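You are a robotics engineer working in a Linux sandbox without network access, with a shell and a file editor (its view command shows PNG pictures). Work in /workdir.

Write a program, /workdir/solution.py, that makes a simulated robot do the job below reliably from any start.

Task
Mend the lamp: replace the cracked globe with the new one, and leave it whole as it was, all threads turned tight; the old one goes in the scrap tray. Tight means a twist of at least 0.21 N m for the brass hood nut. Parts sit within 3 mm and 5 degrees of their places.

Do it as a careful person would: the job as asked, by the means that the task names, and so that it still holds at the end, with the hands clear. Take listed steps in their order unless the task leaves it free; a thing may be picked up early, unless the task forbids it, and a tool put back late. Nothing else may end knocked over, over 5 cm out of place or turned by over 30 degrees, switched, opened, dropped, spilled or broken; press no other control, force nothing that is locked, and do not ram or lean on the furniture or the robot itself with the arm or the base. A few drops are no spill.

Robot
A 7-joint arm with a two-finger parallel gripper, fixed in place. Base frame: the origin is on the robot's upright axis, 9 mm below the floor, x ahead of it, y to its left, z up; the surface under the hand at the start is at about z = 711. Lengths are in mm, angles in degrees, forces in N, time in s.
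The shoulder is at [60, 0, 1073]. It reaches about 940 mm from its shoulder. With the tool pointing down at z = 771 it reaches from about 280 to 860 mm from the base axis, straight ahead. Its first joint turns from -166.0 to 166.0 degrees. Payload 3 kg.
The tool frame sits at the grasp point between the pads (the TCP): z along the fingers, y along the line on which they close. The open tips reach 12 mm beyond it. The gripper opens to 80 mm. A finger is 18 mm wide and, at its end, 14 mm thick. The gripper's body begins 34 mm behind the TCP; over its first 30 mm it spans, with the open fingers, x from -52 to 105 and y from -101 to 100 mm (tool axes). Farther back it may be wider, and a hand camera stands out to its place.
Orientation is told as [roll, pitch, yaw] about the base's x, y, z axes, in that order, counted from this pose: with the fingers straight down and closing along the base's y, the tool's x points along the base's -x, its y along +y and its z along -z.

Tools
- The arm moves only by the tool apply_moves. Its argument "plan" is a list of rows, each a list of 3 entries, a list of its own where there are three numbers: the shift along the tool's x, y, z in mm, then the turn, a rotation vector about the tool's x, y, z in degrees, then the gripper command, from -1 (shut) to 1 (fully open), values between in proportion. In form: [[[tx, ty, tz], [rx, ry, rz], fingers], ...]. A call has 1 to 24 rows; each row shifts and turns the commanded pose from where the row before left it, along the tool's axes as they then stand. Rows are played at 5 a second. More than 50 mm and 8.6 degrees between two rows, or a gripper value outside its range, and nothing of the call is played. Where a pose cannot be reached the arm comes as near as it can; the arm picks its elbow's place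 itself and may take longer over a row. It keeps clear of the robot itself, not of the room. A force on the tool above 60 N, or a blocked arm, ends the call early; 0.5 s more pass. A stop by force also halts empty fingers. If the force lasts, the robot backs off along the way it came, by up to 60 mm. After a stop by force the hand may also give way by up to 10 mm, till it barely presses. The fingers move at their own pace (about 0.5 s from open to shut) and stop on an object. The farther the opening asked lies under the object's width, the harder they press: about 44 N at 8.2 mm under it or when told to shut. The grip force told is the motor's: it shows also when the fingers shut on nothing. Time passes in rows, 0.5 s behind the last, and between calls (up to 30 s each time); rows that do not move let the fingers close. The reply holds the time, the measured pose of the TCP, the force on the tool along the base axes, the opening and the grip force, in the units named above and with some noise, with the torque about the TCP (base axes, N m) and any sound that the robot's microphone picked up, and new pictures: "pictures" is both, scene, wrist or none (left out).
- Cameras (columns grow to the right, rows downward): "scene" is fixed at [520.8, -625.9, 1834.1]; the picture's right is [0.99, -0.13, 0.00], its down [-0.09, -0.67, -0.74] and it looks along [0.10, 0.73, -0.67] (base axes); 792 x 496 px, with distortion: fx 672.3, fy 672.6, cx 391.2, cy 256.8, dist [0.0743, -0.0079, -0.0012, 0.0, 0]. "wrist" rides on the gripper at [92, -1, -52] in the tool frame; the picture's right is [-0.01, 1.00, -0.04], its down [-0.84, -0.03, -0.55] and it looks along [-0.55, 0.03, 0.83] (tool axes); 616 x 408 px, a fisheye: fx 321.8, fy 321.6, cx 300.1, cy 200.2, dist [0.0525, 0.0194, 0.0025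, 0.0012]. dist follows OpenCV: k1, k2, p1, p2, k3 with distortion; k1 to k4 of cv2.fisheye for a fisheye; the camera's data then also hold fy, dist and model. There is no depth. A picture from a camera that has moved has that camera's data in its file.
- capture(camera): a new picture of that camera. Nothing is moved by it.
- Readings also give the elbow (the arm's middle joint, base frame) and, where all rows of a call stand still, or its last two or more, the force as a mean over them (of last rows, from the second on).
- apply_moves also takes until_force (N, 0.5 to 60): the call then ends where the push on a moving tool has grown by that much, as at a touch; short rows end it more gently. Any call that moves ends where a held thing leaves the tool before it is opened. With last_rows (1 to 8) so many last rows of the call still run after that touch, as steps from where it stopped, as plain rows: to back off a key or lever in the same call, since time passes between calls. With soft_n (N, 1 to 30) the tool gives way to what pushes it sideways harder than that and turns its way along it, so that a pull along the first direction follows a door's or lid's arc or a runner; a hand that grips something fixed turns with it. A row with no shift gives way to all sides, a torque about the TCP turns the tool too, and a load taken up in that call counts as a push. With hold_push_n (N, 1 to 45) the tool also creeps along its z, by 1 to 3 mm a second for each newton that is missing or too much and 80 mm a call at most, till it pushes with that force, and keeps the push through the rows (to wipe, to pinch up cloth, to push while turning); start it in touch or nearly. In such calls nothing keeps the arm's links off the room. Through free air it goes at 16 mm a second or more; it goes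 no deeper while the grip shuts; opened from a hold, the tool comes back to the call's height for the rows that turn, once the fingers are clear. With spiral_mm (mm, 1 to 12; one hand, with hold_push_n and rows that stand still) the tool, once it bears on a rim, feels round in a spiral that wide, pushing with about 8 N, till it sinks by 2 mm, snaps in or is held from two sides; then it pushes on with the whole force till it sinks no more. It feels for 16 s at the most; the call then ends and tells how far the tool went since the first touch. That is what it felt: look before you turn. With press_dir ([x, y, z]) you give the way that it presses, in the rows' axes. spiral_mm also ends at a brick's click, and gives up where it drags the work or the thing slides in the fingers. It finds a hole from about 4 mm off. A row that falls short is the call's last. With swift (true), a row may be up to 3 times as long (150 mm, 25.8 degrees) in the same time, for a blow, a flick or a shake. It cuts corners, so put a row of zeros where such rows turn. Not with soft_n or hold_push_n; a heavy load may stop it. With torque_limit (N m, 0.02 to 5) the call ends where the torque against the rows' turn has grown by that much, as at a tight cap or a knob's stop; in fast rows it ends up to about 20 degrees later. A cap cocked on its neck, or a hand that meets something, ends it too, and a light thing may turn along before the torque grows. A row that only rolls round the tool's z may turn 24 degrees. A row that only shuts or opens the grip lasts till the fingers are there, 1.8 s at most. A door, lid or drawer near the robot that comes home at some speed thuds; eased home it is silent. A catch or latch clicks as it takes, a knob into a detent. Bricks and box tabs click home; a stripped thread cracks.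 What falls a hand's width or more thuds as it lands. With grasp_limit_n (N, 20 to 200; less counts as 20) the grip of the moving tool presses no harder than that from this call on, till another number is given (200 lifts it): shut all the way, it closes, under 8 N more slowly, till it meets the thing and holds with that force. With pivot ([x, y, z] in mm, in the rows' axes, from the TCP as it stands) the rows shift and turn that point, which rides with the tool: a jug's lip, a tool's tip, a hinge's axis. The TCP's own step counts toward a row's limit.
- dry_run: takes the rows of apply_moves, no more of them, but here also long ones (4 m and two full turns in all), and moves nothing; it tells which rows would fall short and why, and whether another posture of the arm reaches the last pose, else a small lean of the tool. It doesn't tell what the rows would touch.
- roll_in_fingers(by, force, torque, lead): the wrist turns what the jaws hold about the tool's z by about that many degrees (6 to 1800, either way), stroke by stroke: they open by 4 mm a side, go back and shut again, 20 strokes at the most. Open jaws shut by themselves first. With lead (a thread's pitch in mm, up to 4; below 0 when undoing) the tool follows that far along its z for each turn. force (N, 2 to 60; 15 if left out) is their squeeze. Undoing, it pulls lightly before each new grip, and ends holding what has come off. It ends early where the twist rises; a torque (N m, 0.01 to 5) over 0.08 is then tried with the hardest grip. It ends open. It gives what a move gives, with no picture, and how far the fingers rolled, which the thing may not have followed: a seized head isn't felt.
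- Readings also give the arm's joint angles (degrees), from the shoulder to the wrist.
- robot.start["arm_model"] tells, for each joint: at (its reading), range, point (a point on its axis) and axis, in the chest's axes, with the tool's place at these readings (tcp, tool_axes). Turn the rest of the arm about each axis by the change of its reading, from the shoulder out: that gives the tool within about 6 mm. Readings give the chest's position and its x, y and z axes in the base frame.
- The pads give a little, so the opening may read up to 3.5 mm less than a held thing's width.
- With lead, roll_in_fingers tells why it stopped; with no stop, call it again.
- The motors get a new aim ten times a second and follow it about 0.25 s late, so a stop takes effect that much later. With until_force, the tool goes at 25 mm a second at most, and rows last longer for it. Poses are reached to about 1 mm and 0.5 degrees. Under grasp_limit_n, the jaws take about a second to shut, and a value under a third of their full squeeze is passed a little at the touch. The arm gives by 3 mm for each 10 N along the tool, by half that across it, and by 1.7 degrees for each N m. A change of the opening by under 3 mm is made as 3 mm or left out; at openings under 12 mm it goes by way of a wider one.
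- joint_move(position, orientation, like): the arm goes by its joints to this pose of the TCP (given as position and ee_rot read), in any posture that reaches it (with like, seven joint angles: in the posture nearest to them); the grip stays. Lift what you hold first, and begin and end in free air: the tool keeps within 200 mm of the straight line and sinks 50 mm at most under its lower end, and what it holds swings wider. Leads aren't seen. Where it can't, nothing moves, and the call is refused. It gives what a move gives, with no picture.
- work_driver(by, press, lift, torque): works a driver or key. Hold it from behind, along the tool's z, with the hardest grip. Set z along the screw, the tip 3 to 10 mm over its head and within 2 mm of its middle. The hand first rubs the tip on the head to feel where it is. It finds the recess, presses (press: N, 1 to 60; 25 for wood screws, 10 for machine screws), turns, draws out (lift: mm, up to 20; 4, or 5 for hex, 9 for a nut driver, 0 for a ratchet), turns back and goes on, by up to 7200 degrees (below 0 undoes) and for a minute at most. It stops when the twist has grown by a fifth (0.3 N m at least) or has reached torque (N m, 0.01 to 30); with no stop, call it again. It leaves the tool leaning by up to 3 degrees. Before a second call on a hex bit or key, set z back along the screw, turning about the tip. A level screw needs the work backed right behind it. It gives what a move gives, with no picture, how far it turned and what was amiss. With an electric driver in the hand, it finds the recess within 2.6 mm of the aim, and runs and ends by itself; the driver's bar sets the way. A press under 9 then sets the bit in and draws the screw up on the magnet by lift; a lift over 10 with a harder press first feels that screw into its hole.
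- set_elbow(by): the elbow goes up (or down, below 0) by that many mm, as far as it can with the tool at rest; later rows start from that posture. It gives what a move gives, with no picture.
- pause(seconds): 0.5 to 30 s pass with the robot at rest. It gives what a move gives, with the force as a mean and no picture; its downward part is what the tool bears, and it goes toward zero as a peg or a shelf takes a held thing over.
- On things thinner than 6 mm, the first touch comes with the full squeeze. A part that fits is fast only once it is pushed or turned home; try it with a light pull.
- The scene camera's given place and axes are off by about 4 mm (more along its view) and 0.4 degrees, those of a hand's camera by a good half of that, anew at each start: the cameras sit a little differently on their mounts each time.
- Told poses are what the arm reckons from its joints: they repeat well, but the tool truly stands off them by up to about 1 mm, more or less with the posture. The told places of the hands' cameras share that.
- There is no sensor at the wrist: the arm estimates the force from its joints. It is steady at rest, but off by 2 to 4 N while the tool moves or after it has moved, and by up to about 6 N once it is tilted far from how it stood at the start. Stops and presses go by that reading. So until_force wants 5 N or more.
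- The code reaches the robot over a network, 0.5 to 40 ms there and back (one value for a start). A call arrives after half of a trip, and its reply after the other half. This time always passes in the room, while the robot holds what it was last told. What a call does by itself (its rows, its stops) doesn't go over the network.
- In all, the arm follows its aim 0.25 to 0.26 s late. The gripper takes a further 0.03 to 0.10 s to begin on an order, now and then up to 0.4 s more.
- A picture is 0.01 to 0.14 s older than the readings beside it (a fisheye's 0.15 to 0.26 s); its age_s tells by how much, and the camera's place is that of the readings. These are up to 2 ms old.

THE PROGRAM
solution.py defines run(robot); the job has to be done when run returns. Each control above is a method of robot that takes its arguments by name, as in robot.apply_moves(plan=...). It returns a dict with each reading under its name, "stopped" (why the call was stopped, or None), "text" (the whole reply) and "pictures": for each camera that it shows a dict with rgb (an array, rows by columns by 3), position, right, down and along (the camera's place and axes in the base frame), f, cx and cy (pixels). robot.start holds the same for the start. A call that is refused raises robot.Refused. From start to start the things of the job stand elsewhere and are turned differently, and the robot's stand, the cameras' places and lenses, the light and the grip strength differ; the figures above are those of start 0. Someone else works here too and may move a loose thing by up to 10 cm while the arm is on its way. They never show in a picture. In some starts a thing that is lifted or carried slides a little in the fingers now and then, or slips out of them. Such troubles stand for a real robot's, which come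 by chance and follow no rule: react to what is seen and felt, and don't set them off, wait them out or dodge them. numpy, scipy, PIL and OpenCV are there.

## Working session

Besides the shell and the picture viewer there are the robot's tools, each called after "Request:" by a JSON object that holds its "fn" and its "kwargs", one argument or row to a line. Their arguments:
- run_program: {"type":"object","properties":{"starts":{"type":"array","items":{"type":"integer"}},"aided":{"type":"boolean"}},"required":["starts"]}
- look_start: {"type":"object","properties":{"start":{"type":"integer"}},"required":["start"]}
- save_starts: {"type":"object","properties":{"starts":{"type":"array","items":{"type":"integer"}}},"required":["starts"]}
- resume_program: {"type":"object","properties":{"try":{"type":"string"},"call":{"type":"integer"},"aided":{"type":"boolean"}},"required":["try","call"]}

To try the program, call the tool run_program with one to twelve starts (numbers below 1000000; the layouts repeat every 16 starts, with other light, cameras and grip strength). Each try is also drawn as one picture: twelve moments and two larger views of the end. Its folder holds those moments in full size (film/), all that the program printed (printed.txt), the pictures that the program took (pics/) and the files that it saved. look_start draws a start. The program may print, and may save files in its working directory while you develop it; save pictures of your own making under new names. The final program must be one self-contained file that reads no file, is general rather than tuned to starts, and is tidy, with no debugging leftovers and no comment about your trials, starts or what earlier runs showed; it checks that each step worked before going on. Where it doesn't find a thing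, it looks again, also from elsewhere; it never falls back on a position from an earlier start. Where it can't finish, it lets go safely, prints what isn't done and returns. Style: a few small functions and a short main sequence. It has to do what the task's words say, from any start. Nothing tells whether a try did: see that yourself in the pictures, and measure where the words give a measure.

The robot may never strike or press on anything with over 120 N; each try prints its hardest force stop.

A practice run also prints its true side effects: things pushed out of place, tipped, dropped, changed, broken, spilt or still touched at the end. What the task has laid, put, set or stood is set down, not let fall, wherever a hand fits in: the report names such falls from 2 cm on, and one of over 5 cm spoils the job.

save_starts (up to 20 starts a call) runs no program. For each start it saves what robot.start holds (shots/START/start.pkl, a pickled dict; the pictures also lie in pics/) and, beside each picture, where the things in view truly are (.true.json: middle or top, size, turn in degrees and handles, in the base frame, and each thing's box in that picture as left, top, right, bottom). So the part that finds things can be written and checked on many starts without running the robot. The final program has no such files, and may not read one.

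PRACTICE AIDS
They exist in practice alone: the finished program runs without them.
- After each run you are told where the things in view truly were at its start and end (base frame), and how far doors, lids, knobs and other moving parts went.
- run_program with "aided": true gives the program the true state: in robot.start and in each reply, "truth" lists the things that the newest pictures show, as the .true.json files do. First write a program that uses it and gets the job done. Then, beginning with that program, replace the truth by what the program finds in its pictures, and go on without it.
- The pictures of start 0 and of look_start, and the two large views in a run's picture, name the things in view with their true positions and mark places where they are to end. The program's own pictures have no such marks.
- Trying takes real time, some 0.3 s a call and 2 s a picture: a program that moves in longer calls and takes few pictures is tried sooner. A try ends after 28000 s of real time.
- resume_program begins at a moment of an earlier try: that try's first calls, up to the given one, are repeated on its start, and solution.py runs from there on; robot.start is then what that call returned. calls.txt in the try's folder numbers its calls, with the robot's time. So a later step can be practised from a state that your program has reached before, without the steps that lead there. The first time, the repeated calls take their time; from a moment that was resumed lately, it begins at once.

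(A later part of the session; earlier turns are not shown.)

```bash
cd /workdir && cat > dev/logwrap.py <<'EOF'


# ---- development only: logs every call, and keeps pictures with the truth ----
import pickle as _pickle, sys as _sys, time as _time
class _Log:
    def __init__(s, robot):
        s._r = robot; s.start = robot.start; s.Refused = robot.Refused; s.pics = []; s.n = 0; s.last = {}; s.lines = []
        s._keep(robot.start, 'start')
    def _keep(s, r, where):
        for c, p in (r.get('pictures') or {}).items():
            q = dict(p); q['png'] = cv2.imencode('.png', q.pop('rgb'))[1]
            s.pics.append(dict(pic=q, cam=c, n=s.n, where=where, truth=r.get('truth'), reading={k: r.get(k) for k in ('position', 'ee_rot', 'grip_width', 'grasp_force')}))
        out = ''
        for t in r.get('truth') or []:
            k = t['name'] + ('' if 'centre' in t else ' top'); v = ([int(x) for x in t.get('centre', t.get('top'))], int(t['yaw']), t.get('tilt'))
            if s.last.get(k) != v: out += f' |{k} {v}'
            s.last[k] = v
        return out
    def __getattr__(s, name):
        def f(**kw):
            fr = _sys._getframe(1); st = []
            while fr and len(st) < 8 and fr.f_code.co_name != 'run':
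                st.append(fr.f_code.co_name + (':' + fr.f_locals['tag'] if 'tag' in fr.f_locals else '')); fr = fr.f_back
            where = '>'.join(x for x in st[::-1] if x not in ('call',))
            r = getattr(s._r, name)(**kw); s.n += 1
            tr = s._keep(r, where)
            skip = ('time', 'position', 'ee_rot', 'ft_force', 'wrist_torque', 'grip_width', 'grasp_force', 'joint', 'elbow', 'chest', 'mean force')
            extra = [l[:150].split('; the commanded')[0].replace('the force on the tool changed by as much as was asked', 'touch') for l in r['text'].split('\n') if not l.startswith(skip)]
            opts = {k: v for k, v in kw.items() if k != 'plan'}
            if name == 'capture': s.lines.append(f"#{s.n} {where} pic{len(s.pics) - 1}{tr}")
            else: s.lines.append(f"#{s.n} {where} {opts or ''} t{r.get('time')} p{r.get('position')} {r.get('ee_rot')} F{r.get('ft_force')} Tz{(r.get('wrist_torque') or [0])[-1]} w{r.get('grip_width')}/{r.get('grasp_force')} {extra or ''}{tr}")
            return r
        return f
_run = run
_print = print
def run(robot):
    global print
    log = _Log(robot); t0 = _time.time()
    def print(*a):
        log.lines.append('>> ' + ' '.join(str(x) for x in a))
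    try:
        _run(log)
    finally:
        open('log.txt', 'w').write('\n'.join(log.lines) + '\n')
        _pickle.dump(log.pics, open('pics.pkl', 'wb'))
        _print([l for l in log.lines if l.startswith('>>')][-1:], 'real', round(_time.time() - t0))
EOF
cat > dev/aided.py <<'EOF'
import cv2
import numpy as np
from scipy.spatial.transform import Rotation

UP = np.array([0.0, 0.0, 1.0])
FINGERS_DOWN = np.diag([-1.0, 1.0, -1.0])
STILL = [[0, 0, 0], [0, 0, 0]]

class Trouble(Exception):
    pass

def heading(angle):
    return np.array([np.cos(np.radians(angle)), np.sin(np.radians(angle)), 0.0])

def tool_axes(yaw, lean=0.0):
    return Rotation.from_euler("yz", [-lean, yaw], degrees=True).as_matrix() @ FINGERS_DOWN

def near(angle, reference):
    return reference + (angle - reference + 180) % 360 - 180

def yaw_of(axes):
    return np.degrees(np.arctan2(-axes[0, 1], axes[1, 1]))

def at(p, z):
    return np.array([p[0], p[1], z])

class Arm:
    def __init__(self, robot):
        self.robot, self.reading, self.fingers = robot, robot.start, 1.0
        self.shoulder = np.add(robot.start["chest position"], robot.start["arm_model"]["point"][0])
    @property
    def position(self):
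        return np.array(self.reading["position"], float)
    @property
    def axes(self):
        return Rotation.from_euler("xyz", self.reading["ee_rot"], degrees=True).as_matrix() @ FINGERS_DOWN
    def bearing(self, p):
        return np.degrees(np.arctan2(p[1] - self.shoulder[1], p[0] - self.shoulder[0]))
    def spare(self, p, axes):
        flange = p - 207 * axes[:, 2] - self.shoulder
        along = flange @ axes[:, 2]
        return 719 - np.hypot(along, np.sqrt(flange @ flange - along ** 2) - 88)
    def call(self, name, **kw):
        self.reading = getattr(self.robot, name)(**kw)
        return self.reading["stopped"]
    def rows_to(self, position, axes, step):
        start, now = self.position, self.axes
        yaw = near(yaw_of(now), self.bearing(start) - self.reading["joint angles"][6])
        spin = near(yaw_of(axes), yaw) - yaw
        if abs(spin) > 5:
            spin = near(yaw_of(axes), self.bearing(position) + 45) - yaw
        tip = Rotation.from_matrix((Rotation.from_euler("z", spin, degrees=True).as_matrix() @ now).T @ axes).as_rotvec(degrees=True)
        count = int(max(np.linalg.norm(position - start) / step, (abs(spin) + np.linalg.norm(tip)) / 8)) + 1
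        poses = [Rotation.from_euler("z", spin * t, degrees=True) * Rotation.from_matrix(now) * Rotation.from_rotvec(tip * t, degrees=True) for t in np.linspace(0, 1, count + 1)]
        return [[a.inv().apply((position - start) / count).tolist(), (a.inv() * b).as_rotvec(degrees=True).tolist(), self.fingers] for a, b in zip(poses, poses[1:])]
    def move(self, position, axes=None, step=35.0, **options):
        rows = self.rows_to(position, self.axes if axes is None else axes, step)
        for first in range(0, len(rows), 24):
            if self.call("apply_moves", plan=rows[first:first + 24], **options):
                break
        return self.reading["stopped"]
    def grip(self, width, force=25):
        self.fingers = float(np.clip(width / 40 - 1, -1, 1))
        self.call("apply_moves", plan=[STILL + [self.fingers]] * 3, grasp_limit_n=force)
        return self.reading["grip_width"]

def run(robot):
    arm = Arm(robot)
    T = {}
    def upd(r):
        for t in r['truth']:
            T[t['name']] = t
    def look(tag, cam='wrist'):
        upd(robot.capture(camera=cam))
    def top(n):
        t = T[n]
        return at(t['centre'], t['foot_top_z'][1]) if 'centre' in t else np.array(t['top'])
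    upd(robot.start)
    nut, hood, old = top('brass hood nut'), top('lamp hood'), top('cracked globe')
    tz = T['new globe']['foot_top_z'][0]; sz = (nut[2] - tz) / 233.5; gh = 73 * sz
    az = arm.bearing(nut); out, side = heading(az), heading(az + 90); A = tool_axes(az)
    safe = tz + 228 * sz + 45
    def travel(p, axes, z):
        arm.move(at(arm.position, max(z, arm.position[2])))
        arm.move(at(p, max(z, p[2])), axes)
        if p[2] < z: arm.move(p, axes)
    for s in (0, 170, -170):
        arm.move(at(nut, tz + 380) - 170 * out + s * side, A); look('survey')
    look('survey', 'scene')
    arm.move(nut + 10 * UP - 90 * out, tool_axes(az, 25)); look('lamp')
    arm.move(nut + 45 * UP - 50 * out, A)
    for d in (-80, 170, 85, 0):
        arm.move(nut + 40 * UP - 15 * out - 15 * heading(az + d), tool_axes(az + d)); look('lamp')
    def obstacles(skip=()):
        o = [(*nut[:2], 62)]
        for n, r in (('new globe', 30), ('scrap tray', 80)):
            if n not in skip: o.append((*top(n)[:2], r))
        if 'leaflet' in T:
            c = T['leaflet']; u = heading(c['yaw']); v = heading(c['yaw'] + 90)
            for a in np.linspace(-.5, .5, 21):
                o.append((*(np.array(c['centre']) + a * c['size'][0] * u - (c['size'][1] / 2 - 30) * v)[:2], 5))
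        return np.array(o)
    def clearance(p, yaw, o):
        d = o[:, :2] - p[:2]; x = -d @ heading(yaw)[:2]; y = np.abs(d @ heading(yaw + 90)[:2])
        def box(x0, x1, w): return np.hypot(np.maximum(0, np.maximum(x0 - x, x - x1)), np.maximum(0, y - w))
        return (np.minimum(np.minimum(box(-32, 32, 102), box(-52, 0, 50)), box(0, 112, 25)) - o[:, 2]).min()
    def spot(taken):
        o = obstacles(); best = []
        for r in (150, 180, 210):
            for a in range(70, 291, 10):
                p = at(nut, tz) + r * heading(az + a); rr = np.linalg.norm((p - arm.shoulder)[:2])
                if not 430 < rr < 750 or any(np.linalg.norm((p - q)[:2]) < 110 for q in taken): continue
                for dy in (0, -30, 30, -60, 60):
                    best.append((min(clearance(p, az + dy, o), 70) - 0.1 * abs(dy) - 0.03 * r - 0.02 * abs(a - 180), tuple(p), az + dy))
        b = max(best); return np.array(b[1]), tool_axes(b[2])
    def park(n, p, axes, below, width):
        travel(at(p, tz + below + 25), axes, safe); look('held ' + n)
        arm.move(at(p, tz + below - 6), axes, step=2, until_force=6); arm.grip(width)
        arm.move(arm.position + 50 * UP, step=15); look('parked ' + n)
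    arm.grip(45, 200); arm.move(nut - 3 * UP, A, step=10); look('at nut')
    for i in range(6):
        if arm.call('roll_in_fingers', by=-1800, force=20, lead=-1.0, torque=0.6): break
    arm.fingers = -1; look('held nut')
    arm.move(arm.position + 30 * UP, step=8); arm.move(at(nut, safe), A); look('held nut')
    N, NA = spot([]); park('nut', N, NA, 17.3 * sz - 3, 50)
    travel(hood + 45 * UP, A, safe); arm.grip(60); look('over hood')
    arm.move(hood + (13 - 13 * sz) * UP, A, step=8); arm.grip(0); look('held hood')
    arm.move(hood + 50 * UP, step=5); look('held hood')
    H, HA = spot([N]); park('hood', H, HA, 26 * sz, 70)
    high = tz + 228 * sz + gh + 15
    lean = next((l for l in (0, 8, 16) if arm.spare(at(nut, high), tool_axes(az, l)) > 20), 24)
    gz = max(-2, 31.5 * sz - 34 + 1.5)
    travel(old + 55 * UP, tool_axes(az, lean), safe); arm.grip(80); look('over old')
    arm.move(old + gz * UP, step=5, until_force=7); arm.grip(0); look('held old')
    arm.move(at(nut, high), step=7); look('held old')
    for k in range(2):
        tr = top('scrap tray'); TA = tool_axes(arm.bearing(tr), lean)
        p = at(tr, high)
        while arm.spare(p, TA) < 8: p = p - 5 * heading(arm.bearing(tr))
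        arm.move(p if k == 0 else at(tr, tz + gh + 60), TA); look('tray')
    tr = top('scrap tray'); arm.move(at(tr, tz + gh + 60)); arm.move(at(tr, tz + gh - 5), step=3, until_force=6); arm.grip(80)
    arm.move(arm.position + 50 * UP, step=15); look('parked old')
    arm.move(at(arm.position, safe) - 30 * out)
    for k in range(3):
        g = top('new globe'); b = arm.bearing(g); o = obstacles(['new globe', 'scrap tray'])
        _, yaw, gl = max((min(clearance(g, b + d, o), 45) - 0.1 * abs(d) - 0.5 * l + 3 * min(0, arm.spare(g + 60 * UP, tool_axes(b + d, l)) - 15), b + d, l) for d in range(-90, 181, 10) for l in (0, 8, 16, 24) if l >= lean)
        GA = tool_axes(yaw, gl); print('globe grasp', yaw - b, gl, clearance(g, yaw, o))
        travel(at(g, safe) - 40 * heading(b), tool_axes(b), safe); look('over new')
        if np.linalg.norm(top('new globe') - g) > 3: continue
        arm.move(at(g, safe) - 20 * heading(b), GA)
        arm.move(g + 90 * UP, GA); look('near new')
        arm.move(g + 35 * UP, GA); look('near new')
        if np.linalg.norm(top('new globe') - g) < 3: break
    arm.move(g + gz * UP, GA, step=6, until_force=8); arm.grip(0); look('held new')
    arm.move(g + 50 * UP, step=10); look('held new')
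    p = at(g, high)
    while arm.spare(p, GA) < 8: p = p - 5 * heading(b)
    arm.move(p); arm.move(at(nut, high), tool_axes(az, gl)); look('held new')
    def held(n):
        if arm.reading['grip_width'] < 10: print('LOST', n, T[n]); look('lost'); look('lost', 'scene'); raise Trouble(n)
        return top(n) - arm.position
    try:
        off = held('new globe')
        arm.move(old - off + 25 * UP, step=5, until_force=7); look('held new')
        off = held('new globe'); arm.move(old - off + 18 * UP)
        arm.move(old - off - 5 * UP, step=1.5, until_force=6); look('held new'); arm.grip(80)
        arm.move(old + 55 * UP, step=10); look('seated new')
        def fetch(n, axes, dz, width):
            travel(top(n) + 110 * UP, axes, safe); arm.grip(width); look('near ' + n)
            arm.move(top(n) + 35 * UP); look('near ' + n)
            arm.move(top(n) + 25 * UP)
            arm.move(top(n) + dz * UP, axes, step=6); arm.grip(0); look('held ' + n)
            travel(at(nut, safe), A, safe); look('held ' + n)
            return held(n)
        off = fetch('lamp hood', HA, 13 - 13 * sz, 65)
        arm.move(hood - off + 38 * sz * UP, A)
        arm.move(hood - off - 4 * UP, step=2, until_force=6); look('held lamp hood')
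        if arm.position[2] > hood[2] - off[2] + 2.5:
            arm.call('apply_moves', plan=[STILL + [-1]] * 3, hold_push_n=8, spiral_mm=4); look('held lamp hood')
        arm.grip(60); arm.move(hood + 45 * UP, step=10); look('seated hood')
        off = fetch('brass hood nut', NA, 13.5 - 17.3 * sz, 50)
        arm.move(nut - off + 16 * UP, A); arm.move(nut - off, step=1.5, until_force=6); look('held brass hood nut')
        arm.grip(0, 200)
        for i in range(5):
            if arm.call('roll_in_fingers', by=1800, force=20, lead=1.0, torque=0.3): break
        arm.fingers = 0.1
        arm.move(at(nut, hood[2] + 13.5), tool_axes(az + 40)); look('at nut')
        def twist(n):
            v = []
            for k in range(n):
                arm.call('apply_moves', plan=[[[0, 0, 0], [0, 0, 3], arm.fingers]]); v.append(arm.reading['wrist_torque'][2])
            return v
        free = twist(6); arm.grip(0, 200); f = arm.reading['grasp_force']; tight = twist(16)
        arm.grip(60); arm.move(nut + 40 * UP, step=10); look('end'); arm.move(nut + 130 * UP - 120 * out, A); look('end')
        print('free', round(np.mean(free), 2), 'grip', f, tight)
    except Trouble as e:
        pass
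EOF
cat dev/aided.py dev/logwrap.py > solution.py
```

```text
(no output)
```

Request:
{"fn": "run_program", "kwargs": {
  "starts": [1,5,8,10],
  "aided": true
}}

```text
start 1: the program ran to its end; ended at 507 s after 170 calls; force stops 0; side effects: none; picture: runs/007_start1/film.png
truly, at the start (base frame, mm): new globe middle [620.0, 170.0, 783.0], turned -15.0 degrees; lamp hood middle [630.0, 358.0, 939.0], turned -50.0 degrees; brass hood nut middle [630.0, 358.0, 960.0], turned -50.0 degrees; cracked globe middle [630.0, 358.0, 899.0], turned -50.0 degrees; scrap tray top [531.0, 660.0, 753.0], turned -18.0 degrees
truly, at the end (base frame, mm): new globe middle [631.0, 358.0, 899.0], turned -72.0 degrees; lamp hood middle [631.0, 358.0, 939.0], turned 165.0 degrees; brass hood nut middle [630.0, 358.0, 960.0], turned 22.0 degrees; cracked globe middle [533.0, 655.0, 787.0], turned -24.0 degrees; scrap tray top [531.0, 660.0, 753.0], turned -18.0 degrees
['>> free 0.08 grip 39.8 [0.45, 0.53, 0.58, 0.47, 0.46, 0.45, 0.62, 0.53, 0.56, 0.46, 0.31, 0.43, 0.26, 0.06, 0.3, 0.23]'] real 473

start 5: the program ran to its end; ended at 524 s after 171 calls; force stops 0; side effects: none; picture: runs/007_start5/film.png
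truly, at the start (base frame, mm): new globe middle [798.0, 318.0, 858.0], turned -117.0 degrees; lamp hood middle [609.0, 477.0, 1031.0], turned -39.0 degrees; brass hood nut middle [609.0, 477.0, 1054.0], turned -39.0 degrees; cracked globe middle [609.0, 477.0, 986.0], turned -39.0 degrees; scrap tray top [341.0, 737.0, 824.0], turned -71.0 degrees
truly, at the end (base frame, mm): new globe middle [609.0, 478.0, 986.0], turned -99.0 degrees; lamp hood middle [609.0, 478.0, 1031.0], turned -38.0 degrees; brass hood nut middle [609.0, 477.0, 1054.0], turned -176.0 degrees; cracked globe middle [318.0, 770.0, 852.0], turned -72.0 degrees; scrap tray top [341.0, 739.0, 824.0], turned -72.0 degrees
['>> free -0.14 grip 60.0 [0.18, -0.07, 0.1, -0.04, 0.04, 0.11, 0.18, 0.16, 0.23, 0.21, 0.4, 0.49, 0.58, 0.6, 0.56, 0.59]'] real 508

start 8: the program ran to its end; ended at 483 s after 170 calls; force stops 0; side effects: none; picture: runs/007_start8/film.png
truly, at the start (base frame, mm): new globe middle [476.0, 528.0, 683.0], turned -24.0 degrees; lamp hood middle [384.0, 376.0, 849.0], turned -44.0 degrees; brass hood nut middle [384.0, 376.0, 871.0], turned -44.0 degrees; cracked globe middle [384.0, 376.0, 806.0], turned -44.0 degrees; scrap tray top [302.0, 611.0, 651.0], turned -73.0 degrees
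truly, at the end (base frame, mm): new globe middle [384.0, 376.0, 806.0], turned -76.0 degrees; lamp hood middle [384.0, 376.0, 849.0], turned -44.0 degrees; brass hood nut middle [384.0, 376.0, 871.0], turned -129.0 degrees; cracked globe middle [302.0, 610.0, 687.0], turned -25.0 degrees; scrap tray top [302.0, 611.0, 651.0], turned -73.0 degrees
['>> free -0.07 grip 33.1 [0.34, 0.32, 0.24, 0.27, 0.1, 0.01, 0.2, 0.15, 0.07, -0.11, 0.0, 0.08, 0.17, 0.29, 0.27, 0.29]'] real 468

start 10: the program ran to its end; ended at 540 s after 171 calls; force stops 0; side effects: mend globe old was dropped, not set down; picture: runs/007_start10/film.png
truly, at the start (base frame, mm): new globe middle [578.0, 514.0, 713.0], turned -90.0 degrees; lamp hood middle [538.0, 635.0, 862.0], turned -39.0 degrees; brass hood nut middle [538.0, 635.0, 882.0], turned -39.0 degrees; cracked globe middle [538.0, 635.0, 823.0], turned -39.0 degrees; scrap tray top [320.0, 723.0, 684.0], turned 12.0 degrees
truly, at the end (base frame, mm): new globe middle [638.0, 791.0, 702.0], turned 121.0 degrees; lamp hood middle [538.0, 635.0, 862.0], turned -39.0 degrees; brass hood nut middle [538.0, 635.0, 882.0], turned -62.0 degrees; cracked globe middle [539.0, 635.0, 823.0], turned 51.0 degrees; scrap tray top [320.0, 723.0, 684.0], turned 12.0 degrees; scrap tray middle [320.0, 723.0, 697.0], turned 12.0 degrees
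['>> free 0.03 grip 39.9 [0.51, 0.41, 0.5, 0.3, 0.25, 0.28, 0.28, 0.31, 0.49, 0.55, 0.74, 0.71, 0.79, 0.68, 0.55, 0.46]'] real 520
```

```bash
cd /workdir; cat > dev/lg.sh <<'EOF'
#!/bin/bash
# lg.sh run from to
awk -v a=$2 -v b=$3 '/^#/{n=substr($1,2)+0} n>=a && n<=b' /workdir/runs/$1/log.txt | sed -e "s/{'grasp_limit_n': \([0-9]*\)}/g\1/; s/{'until_force': \([0-9.]*\)}/uf\1/; s/ t[0-9.]* p/ /; s/stopped in row/row/; s/, /,/g; s/brass hood //; s/lamp hood/hood/" | cut -c1-${4:-230}
EOF
chmod +x dev/lg.sh; grep -n "held old" runs/007_start10/log.txt runs/007_start5/log.txt | cut -c1-80; dev/lg.sh 007_start10 56 76; echo; dev/lg.sh 007_start5 58 72
```

```text
runs/007_start10/log.txt:64:#64 look:held old pic22
runs/007_start10/log.txt:66:#66 look:held old pic23 |cracked globe ([539, 635, 8
runs/007_start5/log.txt:64:#64 look:held old pic22
runs/007_start5/log.txt:66:#66 look:held old pic23
#56 park>look:parked hood pic20
#57 travel>move  [548.6,425.7,929.4] [-0.1,-0.4,83.1] F[0.0,-0.8,-1.2] Tz0.11 w70.0/0.0 
#58 travel>move  [538.8,635.3,929.0] [-0.4,-7.7,53.0] F[-0.6,-1.9,1.8] Tz0.04 w70.0/0.0 
#59 travel>move  [538.2,635.6,910.5] [0.1,-8.2,52.9] F[0.4,-1.1,1.5] Tz0.16 w70.0/0.1 
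#60 grip g25 [537.7,635.8,909.7] [0.2,-8.1,53.2] F[1.2,-0.2,1.5] Tz0.14 w80.0/0.1 
#61 look:over old pic21
#62 move uf7 [538.2,634.7,854.7] [0.2,-8.2,53.2] F[0.4,-1.0,1.4] Tz0.23 w80.0/0.0 
#63 grip g25 [538.2,634.9,854.7] [0.2,-8.2,53.2] F[0.9,-1.0,0.8] Tz0.16 w44.0/23.5 
#64 look:held old pic22
#65 move  [538.7,634.4,964.1] [0.2,-8.2,53.2] F[0.0,-1.7,-0.3] Tz0.12 w27.5/0.1 ['heard: thud','row 16: the held thing left the tool'] |cracked globe ([538,635,823],47,0)
#66 look:held old pic23 |cracked globe ([539,635,823],48,0)
#67 move  [319.3,723.2,964.4] [-0.1,-8.2,70.5] F[0.4,-0.5,2.0] Tz0.0 w0.0/31.3  |cracked globe ([538,634,823],48,0)
#68 look:tray pic24
#69 move  [320.2,722.1,804.7] [0.1,-7.9,69.9] F[-0.2,-0.6,-0.1] Tz0.19 w0.0/31.1 
#70 look:tray pic25
#71 move  [320.6,723.2,805.9] [0.1,-7.9,69.9] F[-0.3,-1.4,0.5] Tz0.2 w0.0/31.1 
#72 move uf6 [320.5,723.4,741.1] [0.1,-7.9,69.9] F[0.3,-0.5,1.7] Tz0.23 w0.0/31.1 
#73 grip g25 [320.5,723.4,741.3] [0.1,-7.9,69.9] F[0.2,-0.5,1.6] Tz0.23 w80.0/0.1 
#74 move  [320.5,722.8,790.5] [0.1,-7.9,69.9] F[0.6,0.3,-0.8] Tz0.25 w80.0/0.1 
#75 look:parked old pic26
#76 move  [302.3,699.2,929.2] [0.1,-7.9,69.9] F[1.0,-1.1,0.0] Tz0.14 w80.0/0.1 
>> globe grasp 60.0 8 13.201218819961596

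#58 travel>move  [610.1,476.9,1102.0] [-0.1,0.2,40.9] F[-0.7,-3.0,-1.3] Tz-0.09 w70.2/0.0 
#59 travel>move  [608.3,476.9,1079.1] [0.0,0.2,40.9] F[0.8,-2.0,0.1] Tz-0.14 w70.2/0.1 
#60 grip g25 [608.3,476.9,1078.6] [0.0,0.2,40.9] F[0.0,-2.1,-1.5] Tz-0.09 w80.0/0.2 
#61 look:over old pic21
#62 move uf7 [609.8,477.7,1024.6] [0.0,0.2,40.9] F[0.4,0.9,0.2] Tz-0.03 w80.0/0.1 
#63 grip g25 [609.0,477.6,1024.6] [-0.1,0.2,40.9] F[0.1,0.3,-0.5] Tz-0.02 w55.6/21.5 
#64 look:held old pic22
#65 move  [609.0,478.0,1148.3] [-0.1,0.2,41.0] F[-1.1,0.2,-1.8] Tz0.06 w55.6/21.9  |cracked globe ([609,478,1109],-39,0)
#66 look:held old pic23
#67 move  [323.2,689.9,1148.1] [-0.2,-0.1,69.1] F[-0.4,-0.3,-1.7] Tz-0.17 w55.2/22.9  |cracked globe ([323,690,1102],-10,0)
#68 look:tray pic24
#69 move  [340.2,737.7,956.5] [-0.1,-0.2,69.1] F[-0.2,-1.4,0.5] Tz-0.15 w51.2/0.0  |cracked globe ([340,737,896],-10,0)
#70 look:tray pic25
#71 move  [341.1,737.4,955.6] [0.0,0.0,69.1] F[-0.9,-0.8,-0.3] Tz-0.12 w42.6/0.1 ['row 1: the held thing left the tool'] |cracked globe ([359,759,866],-44,64) |scrap tray ([342,737,839],-71,0)
#72 move uf6 [340.8,737.5,891.9] [0.0,0.0,69.1] F[-0.3,-0.3,-0.2] Tz-0.07 w0.0/46.4  |cracked globe ([335,768,852],-62,90)
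```

```bash
cd /workdir && cat > dev/slides.py <<'EOF'
import re,sys,ast,numpy as np
for run in sys.argv[1:]:
    T={};prev=None;print('==',run); t0=None
    for l in open(run+'/log.txt'):
        ch=[]
        for k,v in re.findall(r'\|([a-z ]+) (\([^|]*\))',l):
            v=ast.literal_eval(v); 
            if k in T: ch.append((k,np.subtract(v[0],T[k][0])))
            T[k]=v
        m=re.search(r'#(\d+) .* t([\d.]+) p(\[[^]]*\]).* w([\d.]+)/([\d.]+)',l)
        if not m: continue
        p=np.array(eval(m[3]));w=float(m[4]);f=float(m[5])
        k=min([k for k in T if 'tray' not in k and k!='leaflet'],key=lambda k:np.linalg.norm(np.array(T[k][0])+[0,0,{'g':35,'h':13,'n':6}[k.split()[-1][0]]]-p),default=None)
        for kk,d in ch:
            if np.linalg.norm(d)>4 and (prev is None or prev[0]!=kk) and 'roll' not in l and 'lead' not in l: print('  #',m[1],'t',m[2],'MOVED',kk,d,'dist',round(np.linalg.norm(np.array(T[kk][0])-d-p)),T[kk][2])
        if prev is not None:
            k=prev[0]; off=np.array(T[k][0])-p
            if abs(off[2]-prev[1][2])>1.6 or abs(np.hypot(*off[:2])-np.hypot(*prev[1][:2]))>1.6 or abs(T[k][2]-prev[2])>2: print('  #',m[1],'t',m[2],'held',round(float(m[2])-t0,1),k,'off',np.round(prev[1],1),'->',np.round(off,1),'tilt',T[k][2],'w',w,f,'LEFT' if 'left the tool' in l else '')
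        if f>5 and w>10 and k:
            if prev is None: t0=float(m[2])
            prev=(k,np.array(T[k][0])-p,T[k][2])
        else: prev=None
EOF
python3 dev/slides.py runs/007*; dev/lg.sh 007_start5 118 146 | cut -c1-260 | grep -v look
```

```text
== runs/007_start1
  # 69 t 273.6 held 8.3 cracked globe off [ -0.3  -0.2 -33. ] -> [  0.6  -0.7 -35.8] tilt 0 w 49.6 21.4 
  # 73 t 279.7 held 14.4 cracked globe off [  0.5  -0.4 -36.1] -> [  3.   -2.2 -43.5] tilt 0 w 79.6 0.0 
  # 126 t 343.4 MOVED brass hood nut [ 41 -48   0] dist 42 0
== runs/007_start10
  # 47 t 249.2 held 2.5 brass hood nut off [-127.6 -167.1 -187.6] -> [-126.9 -167.  -236.1] tilt 0 w 28.5 23.5 
  # 49 t 250.0 held 3.3 brass hood nut off [-126.9 -167.  -236.1] -> [-126.8 -167.2 -241. ] tilt 0 w 28.5 23.5 
  # 50 t 252.0 MOVED lamp hood [  12 -210    0] dist 211 0
  # 50 t 252.0 held 5.3 brass hood nut off [-126.8 -167.2 -241. ] -> [-138.4   43.  -240.4] tilt 0 w 28.5 23.5 
  # 51 t 253.7 MOVED lamp hood [   1    1 -199] dist 186 0
  # 51 t 253.7 held 7.0 brass hood nut off [-138.4   43.  -240.4] -> [-139.3   42.2  -41. ] tilt 0 w 28.5 23.6 
  # 53 t 257.3 MOVED lamp hood [ -1   0 -24] dist 11 0
  # 53 t 257.3 held 10.6 brass hood nut off [-139.3   42.2  -41. ] -> [-138.    41.9  -17.2] tilt 0 w 28.5 23.8 
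  # 65 t 274.8 held 4.0 lamp hood off [  10.8 -208.9 -162.7] -> [  10.3 -208.4 -272.1] tilt 0 w 27.5 0.1 LEFT
  # 90 t 304.1 held 3.3 new globe off [ -0.4  -0.3 -29.5] -> [  0.5  -0.6 -31.3] tilt 0 w 43.5 21.6 
  # 95 t 310.2 held 9.4 new globe off [ -1.2  -0.8 -32.9] -> [  0.    0.2 -11.2] tilt 0 w 43.8 22.8 
  # 113 t 329.1 MOVED new globe [  80  103 -173] dist 44 87
  # 115 t 330.1 MOVED new globe [18 44 -7] dist 243 90
== runs/007_start5
  # 47 t 218.9 held 2.7 brass hood nut off [-159.1 -137.5 -215.9] -> [-157.5 -136.9 -265.6] tilt 0 w 36.2 22.0 
  # 49 t 219.6 MOVED lamp hood [0 1 8] dist 22 0
  # 49 t 219.6 held 3.4 brass hood nut off [-157.5 -136.9 -265.6] -> [-157.2 -137.  -273.8] tilt 0 w 36.2 21.4 
  # 50 t 221.3 MOVED lamp hood [ -32 -208    0] dist 211 0
  # 50 t 221.3 held 5.1 brass hood nut off [-157.2 -137.  -273.8] -> [-125.3   71.  -273.2] tilt 0 w 36.2 21.8 
  # 51 t 223.2 MOVED lamp hood [   0    0 -231] dist 217 0
  # 51 t 223.2 held 7.0 brass hood nut off [-125.3   71.  -273.2] -> [-125.4   70.3  -43. ] tilt 0 w 36.2 21.5 
  # 53 t 226.8 MOVED lamp hood [ -1   0 -25] dist 11 0
  # 53 t 226.8 held 10.6 brass hood nut off [-125.4   70.3  -43. ] -> [-125.1   70.3  -17.8] tilt 0 w 36.2 21.2 
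  # 65 t 244.0 held 4.2 lamp hood off [ -34.  -208.6 -191.6] -> [ -34.  -209.  -315.3] tilt 0 w 55.6 21.9 
  # 67 t 246.7 MOVED cracked globe [-286  212   -7] dist 358 0
  # 67 t 246.7 held 6.9 lamp hood off [ -34.  -209.  -315.3] -> [ 251.8 -420.9 -315.1] tilt 0 w 55.2 22.9 
  # 69 t 248.4 MOVED cracked globe [  17   47 -206] dist 154 0
  # 69 t 248.4 held 8.6 lamp hood off [ 251.8 -420.9 -315.1] -> [ 234.8 -468.7 -123.5] tilt 0 w 51.2 0.0 
  # 71 t 248.9 MOVED cracked globe [ 19  22 -30] dist 60 64
  # 72 t 253.8 MOVED cracked globe [-24   9 -14] dist 38 90
  # 73 t 255.3 MOVED cracked globe [-17   2   0] dist 51 90
  # 88 t 272.6 held 1.5 lamp hood off [-221.9  -48.4  -63.1] -> [-222.9  -49.6 -112.4] tilt 0 w 56.2 22.8 
  # 90 t 274.3 MOVED new globe [-27 -11 203] dist 243 0
  # 90 t 274.3 held 3.2 lamp hood off [-222.9  -49.6 -112.4] -> [-196.   -37.9 -315.4] tilt 0 w 56.2 22.6 
  # 91 t 276.2 MOVED new globe [-160  169    0] dist 237 0
  # 91 t 276.2 held 5.1 lamp hood off [-196.   -37.9 -315.4] -> [ -35.2 -207.4 -315.1] tilt 0 w 56.2 22.5 
  # 93 t 280.8 MOVED new globe [  -4    1 -100] dist 62 0
  # 93 t 280.8 held 9.7 lamp hood off [ -35.2 -207.4 -315.1] -> [ -31.7 -207.9 -215.2] tilt 0 w 56.2 22.9 
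  # 95 t 281.5 MOVED new globe [ 1 -1 -6] dist 33 0
  # 95 t 281.5 held 10.4 lamp hood off [ -31.7 -207.9 -215.2] -> [ -32.7 -207.2 -210. ] tilt 0 w 56.2 22.4 
  # 96 t 285.3 MOVED new globe [  0   1 -18] dist 21 0
  # 96 t 285.3 held 14.2 lamp hood off [ -32.7 -207.2 -210. ] -> [ -32.5 -207.6 -191.6] tilt 0 w 56.2 23.1 
== runs/007_start8
#118 grip g25 [607.9,477.6,1044.1] [0.3,-0.3,40.9] F[-0.2,-0.4,0.7] Tz0.1 w60.2/0.0 
#119 move  [609.3,476.5,1090.8] [0.3,-0.3,40.9] F[-0.4,-1.2,-3.8] Tz-0.1 w60.2/0.1 
#121 fetch>travel>move  [609.6,476.5,1101.6] [0.3,-0.3,40.9] F[0.2,0.0,-0.5] Tz-0.15 w60.2/0.0 
#122 fetch>travel>move  [451.0,339.2,1102.8] [0.0,0.1,40.9] F[-0.4,-0.3,0.3] Tz-0.18 w60.2/0.1 
#123 fetch>travel>move  [451.2,340.1,948.3] [-0.2,-0.1,41.4] F[-1.2,-0.5,-0.3] Tz-0.1 w60.2/0.0 
#124 fetch>grip g25 [451.2,340.1,948.0] [-0.2,-0.1,41.4] F[-1.1,-0.5,-0.6] Tz-0.11 w49.0/0.1 
#126 fetch>move  [451.0,339.7,872.3] [-0.2,-0.1,41.5] F[-0.2,-0.3,-0.5] Tz-0.1 w49.0/0.1 
#128 fetch>move  [451.0,339.9,864.2] [-0.2,-0.1,41.4] F[-0.5,0.0,-1.6] Tz-0.13 w49.0/0.0 
#129 fetch>move  [451.4,340.0,832.9] [-0.2,0.0,40.9] F[-0.3,0.7,-0.9] Tz-0.15 w49.0/0.1 
#130 fetch>grip g25 [451.4,339.9,832.5] [-0.2,0.0,40.9] F[-0.3,-0.3,-0.2] Tz-0.17 w26.8/22.9 
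#132 fetch>travel>move  [452.0,339.6,1103.1] [0.0,0.1,40.9] F[-1.2,0.7,-1.3] Tz-0.12 w26.8/23.0  |nut ([452,340,1099],-31,0)
#133 fetch>travel>move  [609.3,477.8,1101.5] [0.0,0.1,40.9] F[-0.5,-1.1,-2.0] Tz-0.03 w26.8/23.1  |nut ([609,478,1098],-31,0)
#135 move  [609.8,476.2,1073.8] [0.0,0.1,40.9] F[-0.2,-1.0,-1.2] Tz-0.19 w26.8/23.0  |nut ([610,476,1070],-31,0)
#136 move uf6 [609.0,477.5,1063.9] [0.0,0.1,40.9] F[-0.2,0.5,1.3] Tz-0.04 w26.8/22.5 ['row 10: touch'] |nut ([609,477,1060],-30,0)
#138 grip g200 [609.0,477.4,1063.9] [0.0,0.1,40.9] F[0.1,2.6,1.0] Tz-0.07 w26.4/58.6 
#139  {'by': 1800,'force': 20,'lead': 1.0,'torque': 0.3} [609.0,477.2,1061.6] [-0.1,-0.9,-60.4] F[-0.2,0.8,-0.7] Tz-0.13 w42.0/0.0 ['fingers rolled: 1000.0','strokes: 7'] |nut ([609,477,1057],47,0)
#140  {'by': 1800,'force': 20,'lead': 1.0,'torque': 0.3} [608.9,477.6,1058.2] [-0.5,-0.8,-61.4] F[-1.0,-0.3,-0.2] Tz0.02 w42.0/0.0 ['fingers rolled: 900.0','strokes: 6'] |nut ([609,477,1054],-134,0)
#141  {'by': 1800,'force': 20,'lead': 1.0,'torque': 0.3} [608.9,480.0,1057.6] [0.2,1.1,91.8] F[0.1,-1.4,-1.2] Tz-0.08 w41.8/0.2 ['fingers rolled: 199.0','strokes: 5','stopped: the twist at the wrist rose to the torque asked for'] 
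#142 move  [609.0,476.9,1059.0] [0.4,-0.1,80.6] F[-0.1,-1.0,-2.1] Tz-0.21 w44.8/0.0 
#144 twist  [609.1,476.9,1058.9] [0.4,-0.1,77.9] F[0.0,0.1,-0.3] Tz-0.2 w44.8/0.1 
#145 twist  [609.0,477.0,1058.9] [0.4,-0.1,74.7] F[-0.3,0.4,-1.8] Tz-0.16 w44.8/0.0 
#146 twist  [608.5,477.9,1059.1] [0.2,0.2,72.0] F[1.0,-0.7,-0.7] Tz-0.06 w44.8/0.2 
```

```bash
cd /workdir && python3 - <<'EOF'
s=open('dev/slides.py').read()
a=s.index("        k=min([k for"); b=s.index("        for kk,d in ch")
s=s[:a]+"""        k=min([k for k in T if ('globe' in k if w>40 else 'nut' in k or 'hood' in k)],key=lambda k:np.linalg.norm(np.array(T[k][0])+[0,0,{'g':25,'h':13,'n':6}[k.split()[-1][0]]]-p),default=None) if prev is None else prev[0]
"""+s[b:]
s=s.replace("T={};prev=None;","import pickle;T={t['name']:(t['centre'],t['yaw'],0) for t in pickle.load(open(run+'/pics.pkl','rb'))[0]['truth'] if 'centre' in t};prev=None;")
open('dev/slides.py','w').write(s)

s=open('dev/aided.py').read()
a=s.index("    high = tz + 228"); b=s.index("    def held(n):")
s=s[:a]+'''    gr = T['cracked globe']['size'][0] / 2; th = np.radians(50)
    depth = min(31.5 / np.cos(th) - 31.5 * sz, (31.5 - gr * np.sin(th)) / np.cos(th)); print('depth', depth)
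    high = tz + 228 * sz + gh - depth + 25
    LA = tool_axes(az + 180, -50)
    travel(old + 55 * UP, A, safe); arm.grip(80); look('over old')
    arm.move(old + 90 * UP - 30 * out); arm.move(old + 90 * UP - 30 * out, tool_axes(az + 180)); arm.move(old + 70 * UP, LA); look('over old')
    arm.move(old + 20 * UP, LA); arm.move(old - depth * UP, LA, step=5, until_force=9); look('at old'); arm.grip(0); look('held old')
    arm.move(at(nut, high), step=7); look('held old')
    for k in range(2):
        tr = top('scrap tray'); TA = tool_axes(arm.bearing(tr) + 180, -50)
        arm.move(at(tr, high) if k == 0 else at(tr, tz + gh + 60), TA); look('tray')
    tr = top('scrap tray'); arm.move(at(tr, tz + gh + 60))
    for k in range(2): arm.move(at(tr, tz + gh - depth - 5), step=3, until_force=7)
    arm.grip(80)
    arm.move(arm.position + 70 * UP, step=15); look('parked old')
    arm.move(at(arm.position, safe + 50) - 60 * out); arm.move(arm.position, tool_axes(arm.bearing(tr) + 180))
    for k in range(3):
        g = top('new globe'); b = arm.bearing(g); o = obstacles(['new globe', 'scrap tray'])
        _, yaw = max((min(clearance(g + 45 * heading(b + d), b + d + 180, o), clearance(g + 20 * heading(b + d), b + d + 180, o), clearance(g + 120 * heading(b + d), b + d + 180, o) + 30, 45) - 0.1 * abs(d - 180), b + d) for d in list(range(80, 201, 10)))
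        GA = tool_axes(yaw, -50); print('globe grasp', yaw - b, _)
        travel(at(g, safe + 30) - 60 * heading(b), tool_axes(b), safe + 30); look('over new')
        if np.linalg.norm(top('new globe') - g) > 3: continue
        arm.move(arm.position, tool_axes(b + 90)); look('over new')
        arm.move(arm.position, tool_axes(yaw)); look('over new')
        arm.move(at(g, safe + 30), GA)
        arm.move(g + 90 * UP, GA); look('near new')
        arm.move(g + 25 * UP, GA); look('near new')
        if np.linalg.norm(top('new globe') - g) < 3: break
    arm.move(g - depth * UP, GA, step=6, until_force=9); look('at new'); arm.grip(0); look('held new')
    arm.move(g + 50 * UP, step=10); look('held new')
    arm.move(at(g, high)); arm.move(at(nut, high), LA); look('held new')
'''+s[b:]
s=s.replace("arm.move(old + 55 * UP, step=10); look('seated new')","arm.move(old + 55 * UP, step=10); look('seated new'); arm.move(old + 90 * UP - 30 * out, tool_axes(az + 180)); arm.move(arm.position, A); arm.move(old + 55 * UP); look('seated new')")
s=s.replace("arm.move(old - off - 5 * UP, step=1.5, until_force=6);","arm.move(old - off - 5 * UP, step=1.5, until_force=7); arm.move(old - off - 5 * UP, step=1.5, until_force=7);")
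s=s.replace("        if arm.reading['grip_width'] < 10:","        if arm.reading['grip_width'] < 10 or top('cracked globe')[2] > tz + 120:")
s=s.replace("free = twist(6); arm.grip(0, 200); f = arm.reading['grasp_force']; tight = twist(16)","free = twist(20); arm.move(at(nut, hood[2] + 13.5), tool_axes(az + 40)); arm.grip(0, 200); f = arm.reading['grasp_force']; tight = twist(32)")
s=s.replace("print('free', round(np.mean(free), 2), 'grip', f, tight)","print('free', round(np.mean(free), 2), round(np.std(free), 2), 'grip', f, 'tight', round(np.mean(tight[16:]), 2))")
open('dev/aided.py','w').write(s)
EOF
cat dev/aided.py dev/logwrap.py > solution.py; grep twist runs/007_start8/log.txt | sed -e 's/.*\] \[/[/' | cut -c1-120
```

```text
[0.0, 0.3, 36.3] F[-1.6, -0.5, 1.5] Tz-0.05 w37.2/0.0 ['fingers rolled: 826.0', 'strokes: 8', 'stopped: the twist at the
[0.1, 0.0, 86.2] F[-0.8, 0.5, 0.6] Tz-0.11 w44.2/0.1 
[0.1, 0.0, 83.3] F[-0.3, 0.1, -0.3] Tz-0.11 w44.2/0.1 
[0.1, 0.0, 80.4] F[-0.9, -0.8, 1.2] Tz-0.03 w44.2/0.0 
[0.1, 0.0, 77.5] F[-1.0, 0.6, 1.0] Tz-0.04 w44.2/0.1 
[0.1, 0.0, 74.3] F[0.4, 0.1, -0.5] Tz-0.06 w44.2/0.1 
[0.1, 0.0, 71.6] F[0.0, 0.3, 0.6] Tz-0.05 w44.2/0.1 
[0.0, 0.0, 69.2] F[-4.6, 1.3, -0.3] Tz0.34 w23.5/32.9  |brass hood nut ([384, 376, 871], -126, 0)
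[0.0, 0.1, 66.1] F[-3.7, -0.5, 0.7] Tz0.32 w23.8/32.7  |brass hood nut ([384, 376, 871], -127, 0)
[0.0, 0.1, 63.1] F[-4.2, -0.6, 0.9] Tz0.24 w24.0/33.1  |brass hood nut ([384, 376, 871], -128, 0)
[0.0, 0.1, 59.9] F[-2.9, 0.4, 0.7] Tz0.27 w24.2/32.8 
[0.0, 0.2, 56.9] F[-3.8, 2.3, 2.2] Tz0.1 w24.2/33.7 
[0.0, 0.2, 53.8] F[-5.9, 0.6, 3.5] Tz0.01 w24.5/33.0 
[0.0, 0.2, 50.8] F[-3.2, 1.0, 1.3] Tz0.2 w24.5/32.9 
[0.0, 0.2, 47.7] F[-0.7, 0.1, 1.0] Tz0.15 w24.5/32.7 
[0.0, 0.2, 44.5] F[-1.7, 0.1, 1.1] Tz0.07 w24.2/33.3 
[0.0, 0.2, 41.5] F[-0.4, 0.4, 1.1] Tz-0.11 w24.0/32.9 
[0.0, 0.2, 38.6] F[-1.1, 0.1, 1.1] Tz0.0 w23.8/32.7 
[0.0, 0.1, 35.7] F[0.0, 0.5, 1.2] Tz0.08 w23.5/32.6 
[0.0, 0.2, 33.0] F[-0.2, -0.3, 0.5] Tz0.17 w23.5/32.6 
[0.0, 0.2, 30.0] F[-0.6, -0.5, 2.0] Tz0.29 w23.2/33.2  |brass hood nut ([384, 376, 871], -129, 0)
[0.0, 0.2, 27.0] F[-1.0, -0.5, 2.1] Tz0.27 w23.5/32.7 
[0.0, 0.1, 24.1] F[-0.8, 1.2, 1.3] Tz0.29 w23.5/32.7 
```

Request:
{"fn": "run_program", "kwargs": {
  "starts": [5,10,2,3,6,15],
  "aided": true
}}

```text
start 5: the program ran to its end; ended at 300 s after 109 calls; force stops 0; side effects: none; picture: runs/008_start5/film.png
truly, at the start (base frame, mm): new globe middle [798.0, 318.0, 858.0], turned -117.0 degrees; lamp hood middle [609.0, 477.0, 1031.0], turned -39.0 degrees; brass hood nut middle [609.0, 477.0, 1054.0], turned -39.0 degrees; cracked globe middle [609.0, 477.0, 986.0], turned -39.0 degrees; scrap tray top [341.0, 737.0, 824.0], turned -71.0 degrees
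truly, at the end (base frame, mm): new globe middle [830.0, 311.0, 848.0], turned -168.0 degrees; lamp hood middle [576.0, 269.0, 833.0], turned -39.0 degrees; brass hood nut middle [451.0, 340.0, 829.0], turned -31.0 degrees; cracked globe middle [341.0, 739.0, 862.0], turned -10.0 degrees; scrap tray top [341.0, 737.0, 824.0], turned -71.0 degrees; leaflet middle [958.0, 464.0, 960.0], turned -36.0 degrees
[">> LOST new globe {'name': 'new globe', 'centre': [830.0, 311.0, 848.0], 'size': [57.0, 57.0, 76.0], 'yaw': -168.0, 'tilt': 90, 'foot_top_z': [818.0, 879.0]}"] real 268

start 10: the program ran to its end; ended at 607 s after 222 calls; force stops 0; side effects: none; picture: runs/008_start10/film.png
truly, at the start (base frame, mm): new globe middle [578.0, 514.0, 713.0], turned -90.0 degrees; lamp hood middle [538.0, 635.0, 862.0], turned -39.0 degrees; brass hood nut middle [538.0, 635.0, 882.0], turned -39.0 degrees; cracked globe middle [538.0, 635.0, 823.0], turned -39.0 degrees; scrap tray top [320.0, 723.0, 684.0], turned 12.0 degrees
truly, at the end (base frame, mm): new globe middle [538.0, 635.0, 823.0], turned -102.0 degrees; lamp hood middle [539.0, 635.0, 862.0], turned -44.0 degrees; brass hood nut middle [538.0, 635.0, 882.0], turned -86.0 degrees; cracked globe middle [321.0, 723.0, 716.0], turned -22.0 degrees; scrap tray top [320.0, 723.0, 684.0], turned 12.0 degrees; scrap tray middle [320.0, 723.0, 697.0], turned 12.0 degrees
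['>> free 0.1 0.08 grip 39.8 tight 0.43'] real 572

start 2: the program ran to its end; ended at 648 s after 222 calls; force stops 0; side effects: none; picture: runs/008_start2/film.png
truly, at the start (base frame, mm): new globe middle [662.0, -168.0, 716.0], turned -168.0 degrees; lamp hood middle [644.0, -33.0, 872.0], turned -91.0 degrees; brass hood nut middle [644.0, -33.0, 892.0], turned -91.0 degrees; cracked globe middle [644.0, -33.0, 831.0], turned -91.0 degrees; scrap tray top [594.0, 157.0, 686.0], turned -53.0 degrees; scrap tray middle [594.0, 157.0, 699.0], turned -53.0 degrees
truly, at the end (base frame, mm): new globe middle [644.0, -32.0, 831.0], turned -176.0 degrees; lamp hood middle [644.0, -32.0, 872.0], turned -79.0 degrees; brass hood nut middle [644.0, -33.0, 892.0], turned -100.0 degrees; cracked globe middle [594.0, 156.0, 720.0], turned -65.0 degrees; scrap tray top [594.0, 157.0, 686.0], turned -53.0 degrees; scrap tray middle [594.0, 157.0, 699.0], turned -53.0 degrees
['>> free -0.03 0.09 grip 64.0 tight 0.28'] real 624

start 3: the program ran to its end; ended at 551 s after 221 calls; force stops 0; side effects: none; picture: runs/008_start3/film.png
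truly, at the start (base frame, mm): new globe middle [717.0, 209.0, 745.0], turned 83.0 degrees; lamp hood middle [667.0, 340.0, 919.0], turned -48.0 degrees; brass hood nut middle [667.0, 340.0, 942.0], turned -48.0 degrees; cracked globe middle [667.0, 340.0, 874.0], turned -48.0 degrees; scrap tray top [420.0, 595.0, 712.0], turned -33.0 degrees
truly, at the end (base frame, mm): new globe middle [667.0, 341.0, 874.0], turned 72.0 degrees; lamp hood middle [668.0, 340.0, 919.0], turned -46.0 degrees; brass hood nut middle [667.0, 340.0, 942.0], turned -149.0 degrees; cracked globe middle [419.0, 590.0, 749.0], turned -19.0 degrees; scrap tray top [420.0, 595.0, 712.0], turned -33.0 degrees
['>> free -0.04 0.08 grip 59.6 tight 1.13'] real 499

start 6: the program ran to its end; ended at 680 s after 223 calls; force stops 0; side effects: none; picture: runs/008_start6/film.png
truly, at the start (base frame, mm): new globe middle [755.0, 238.0, 688.0], turned 147.0 degrees; lamp hood middle [662.0, 340.0, 838.0], turned -57.0 degrees; brass hood nut middle [662.0, 340.0, 857.0], turned -57.0 degrees; cracked globe middle [662.0, 340.0, 799.0], turned -57.0 degrees; scrap tray top [478.0, 604.0, 659.0], turned -65.0 degrees
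truly, at the end (base frame, mm): new globe middle [663.0, 340.0, 799.0], turned 147.0 degrees; lamp hood middle [662.0, 340.0, 838.0], turned -57.0 degrees; brass hood nut middle [662.0, 340.0, 857.0], turned 179.0 degrees; cracked globe middle [478.0, 605.0, 692.0], turned -31.0 degrees; scrap tray top [478.0, 604.0, 659.0], turned -65.0 degrees
['>> free 0.1 0.05 grip 35.9 tight 0.4'] real 601

start 15: the program ran to its end; ended at 340 s after 112 calls; force stops 1, the hardest at 60 N; side effects: mend globe old was dropped, not set down; picture: runs/008_start15/film.png
truly, at the start (base frame, mm): new globe middle [756.0, 265.0, 709.0], turned -14.0 degrees; lamp hood middle [685.0, 370.0, 880.0], turned -48.0 degrees; brass hood nut middle [685.0, 370.0, 902.0], turned -48.0 degrees; cracked globe middle [685.0, 370.0, 835.0], turned -48.0 degrees; scrap tray top [413.0, 465.0, 676.0], turned -57.0 degrees
truly, at the end (base frame, mm): new globe middle [756.0, 265.0, 709.0], turned -14.0 degrees; lamp hood middle [650.0, 163.0, 685.0], turned -46.0 degrees; brass hood nut middle [526.0, 232.0, 681.0], turned -78.0 degrees; cracked globe middle [415.0, 467.0, 700.0], turned -24.0 degrees; scrap tray top [414.0, 455.0, 676.0], turned -57.0 degrees; leaflet middle [1004.0, 409.0, 803.0], turned -50.0 degrees; scrap tray middle [414.0, 455.0, 688.0], turned -57.0 degrees
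[">> LOST new globe {'name': 'new globe', 'centre': [756.0, 265.0, 709.0], 'size': [49.0, 49.0, 74.0], 'yaw': -14.0, 'tilt': 0, 'foot_top_z': [672.0, 746.0]}"] real 326
```

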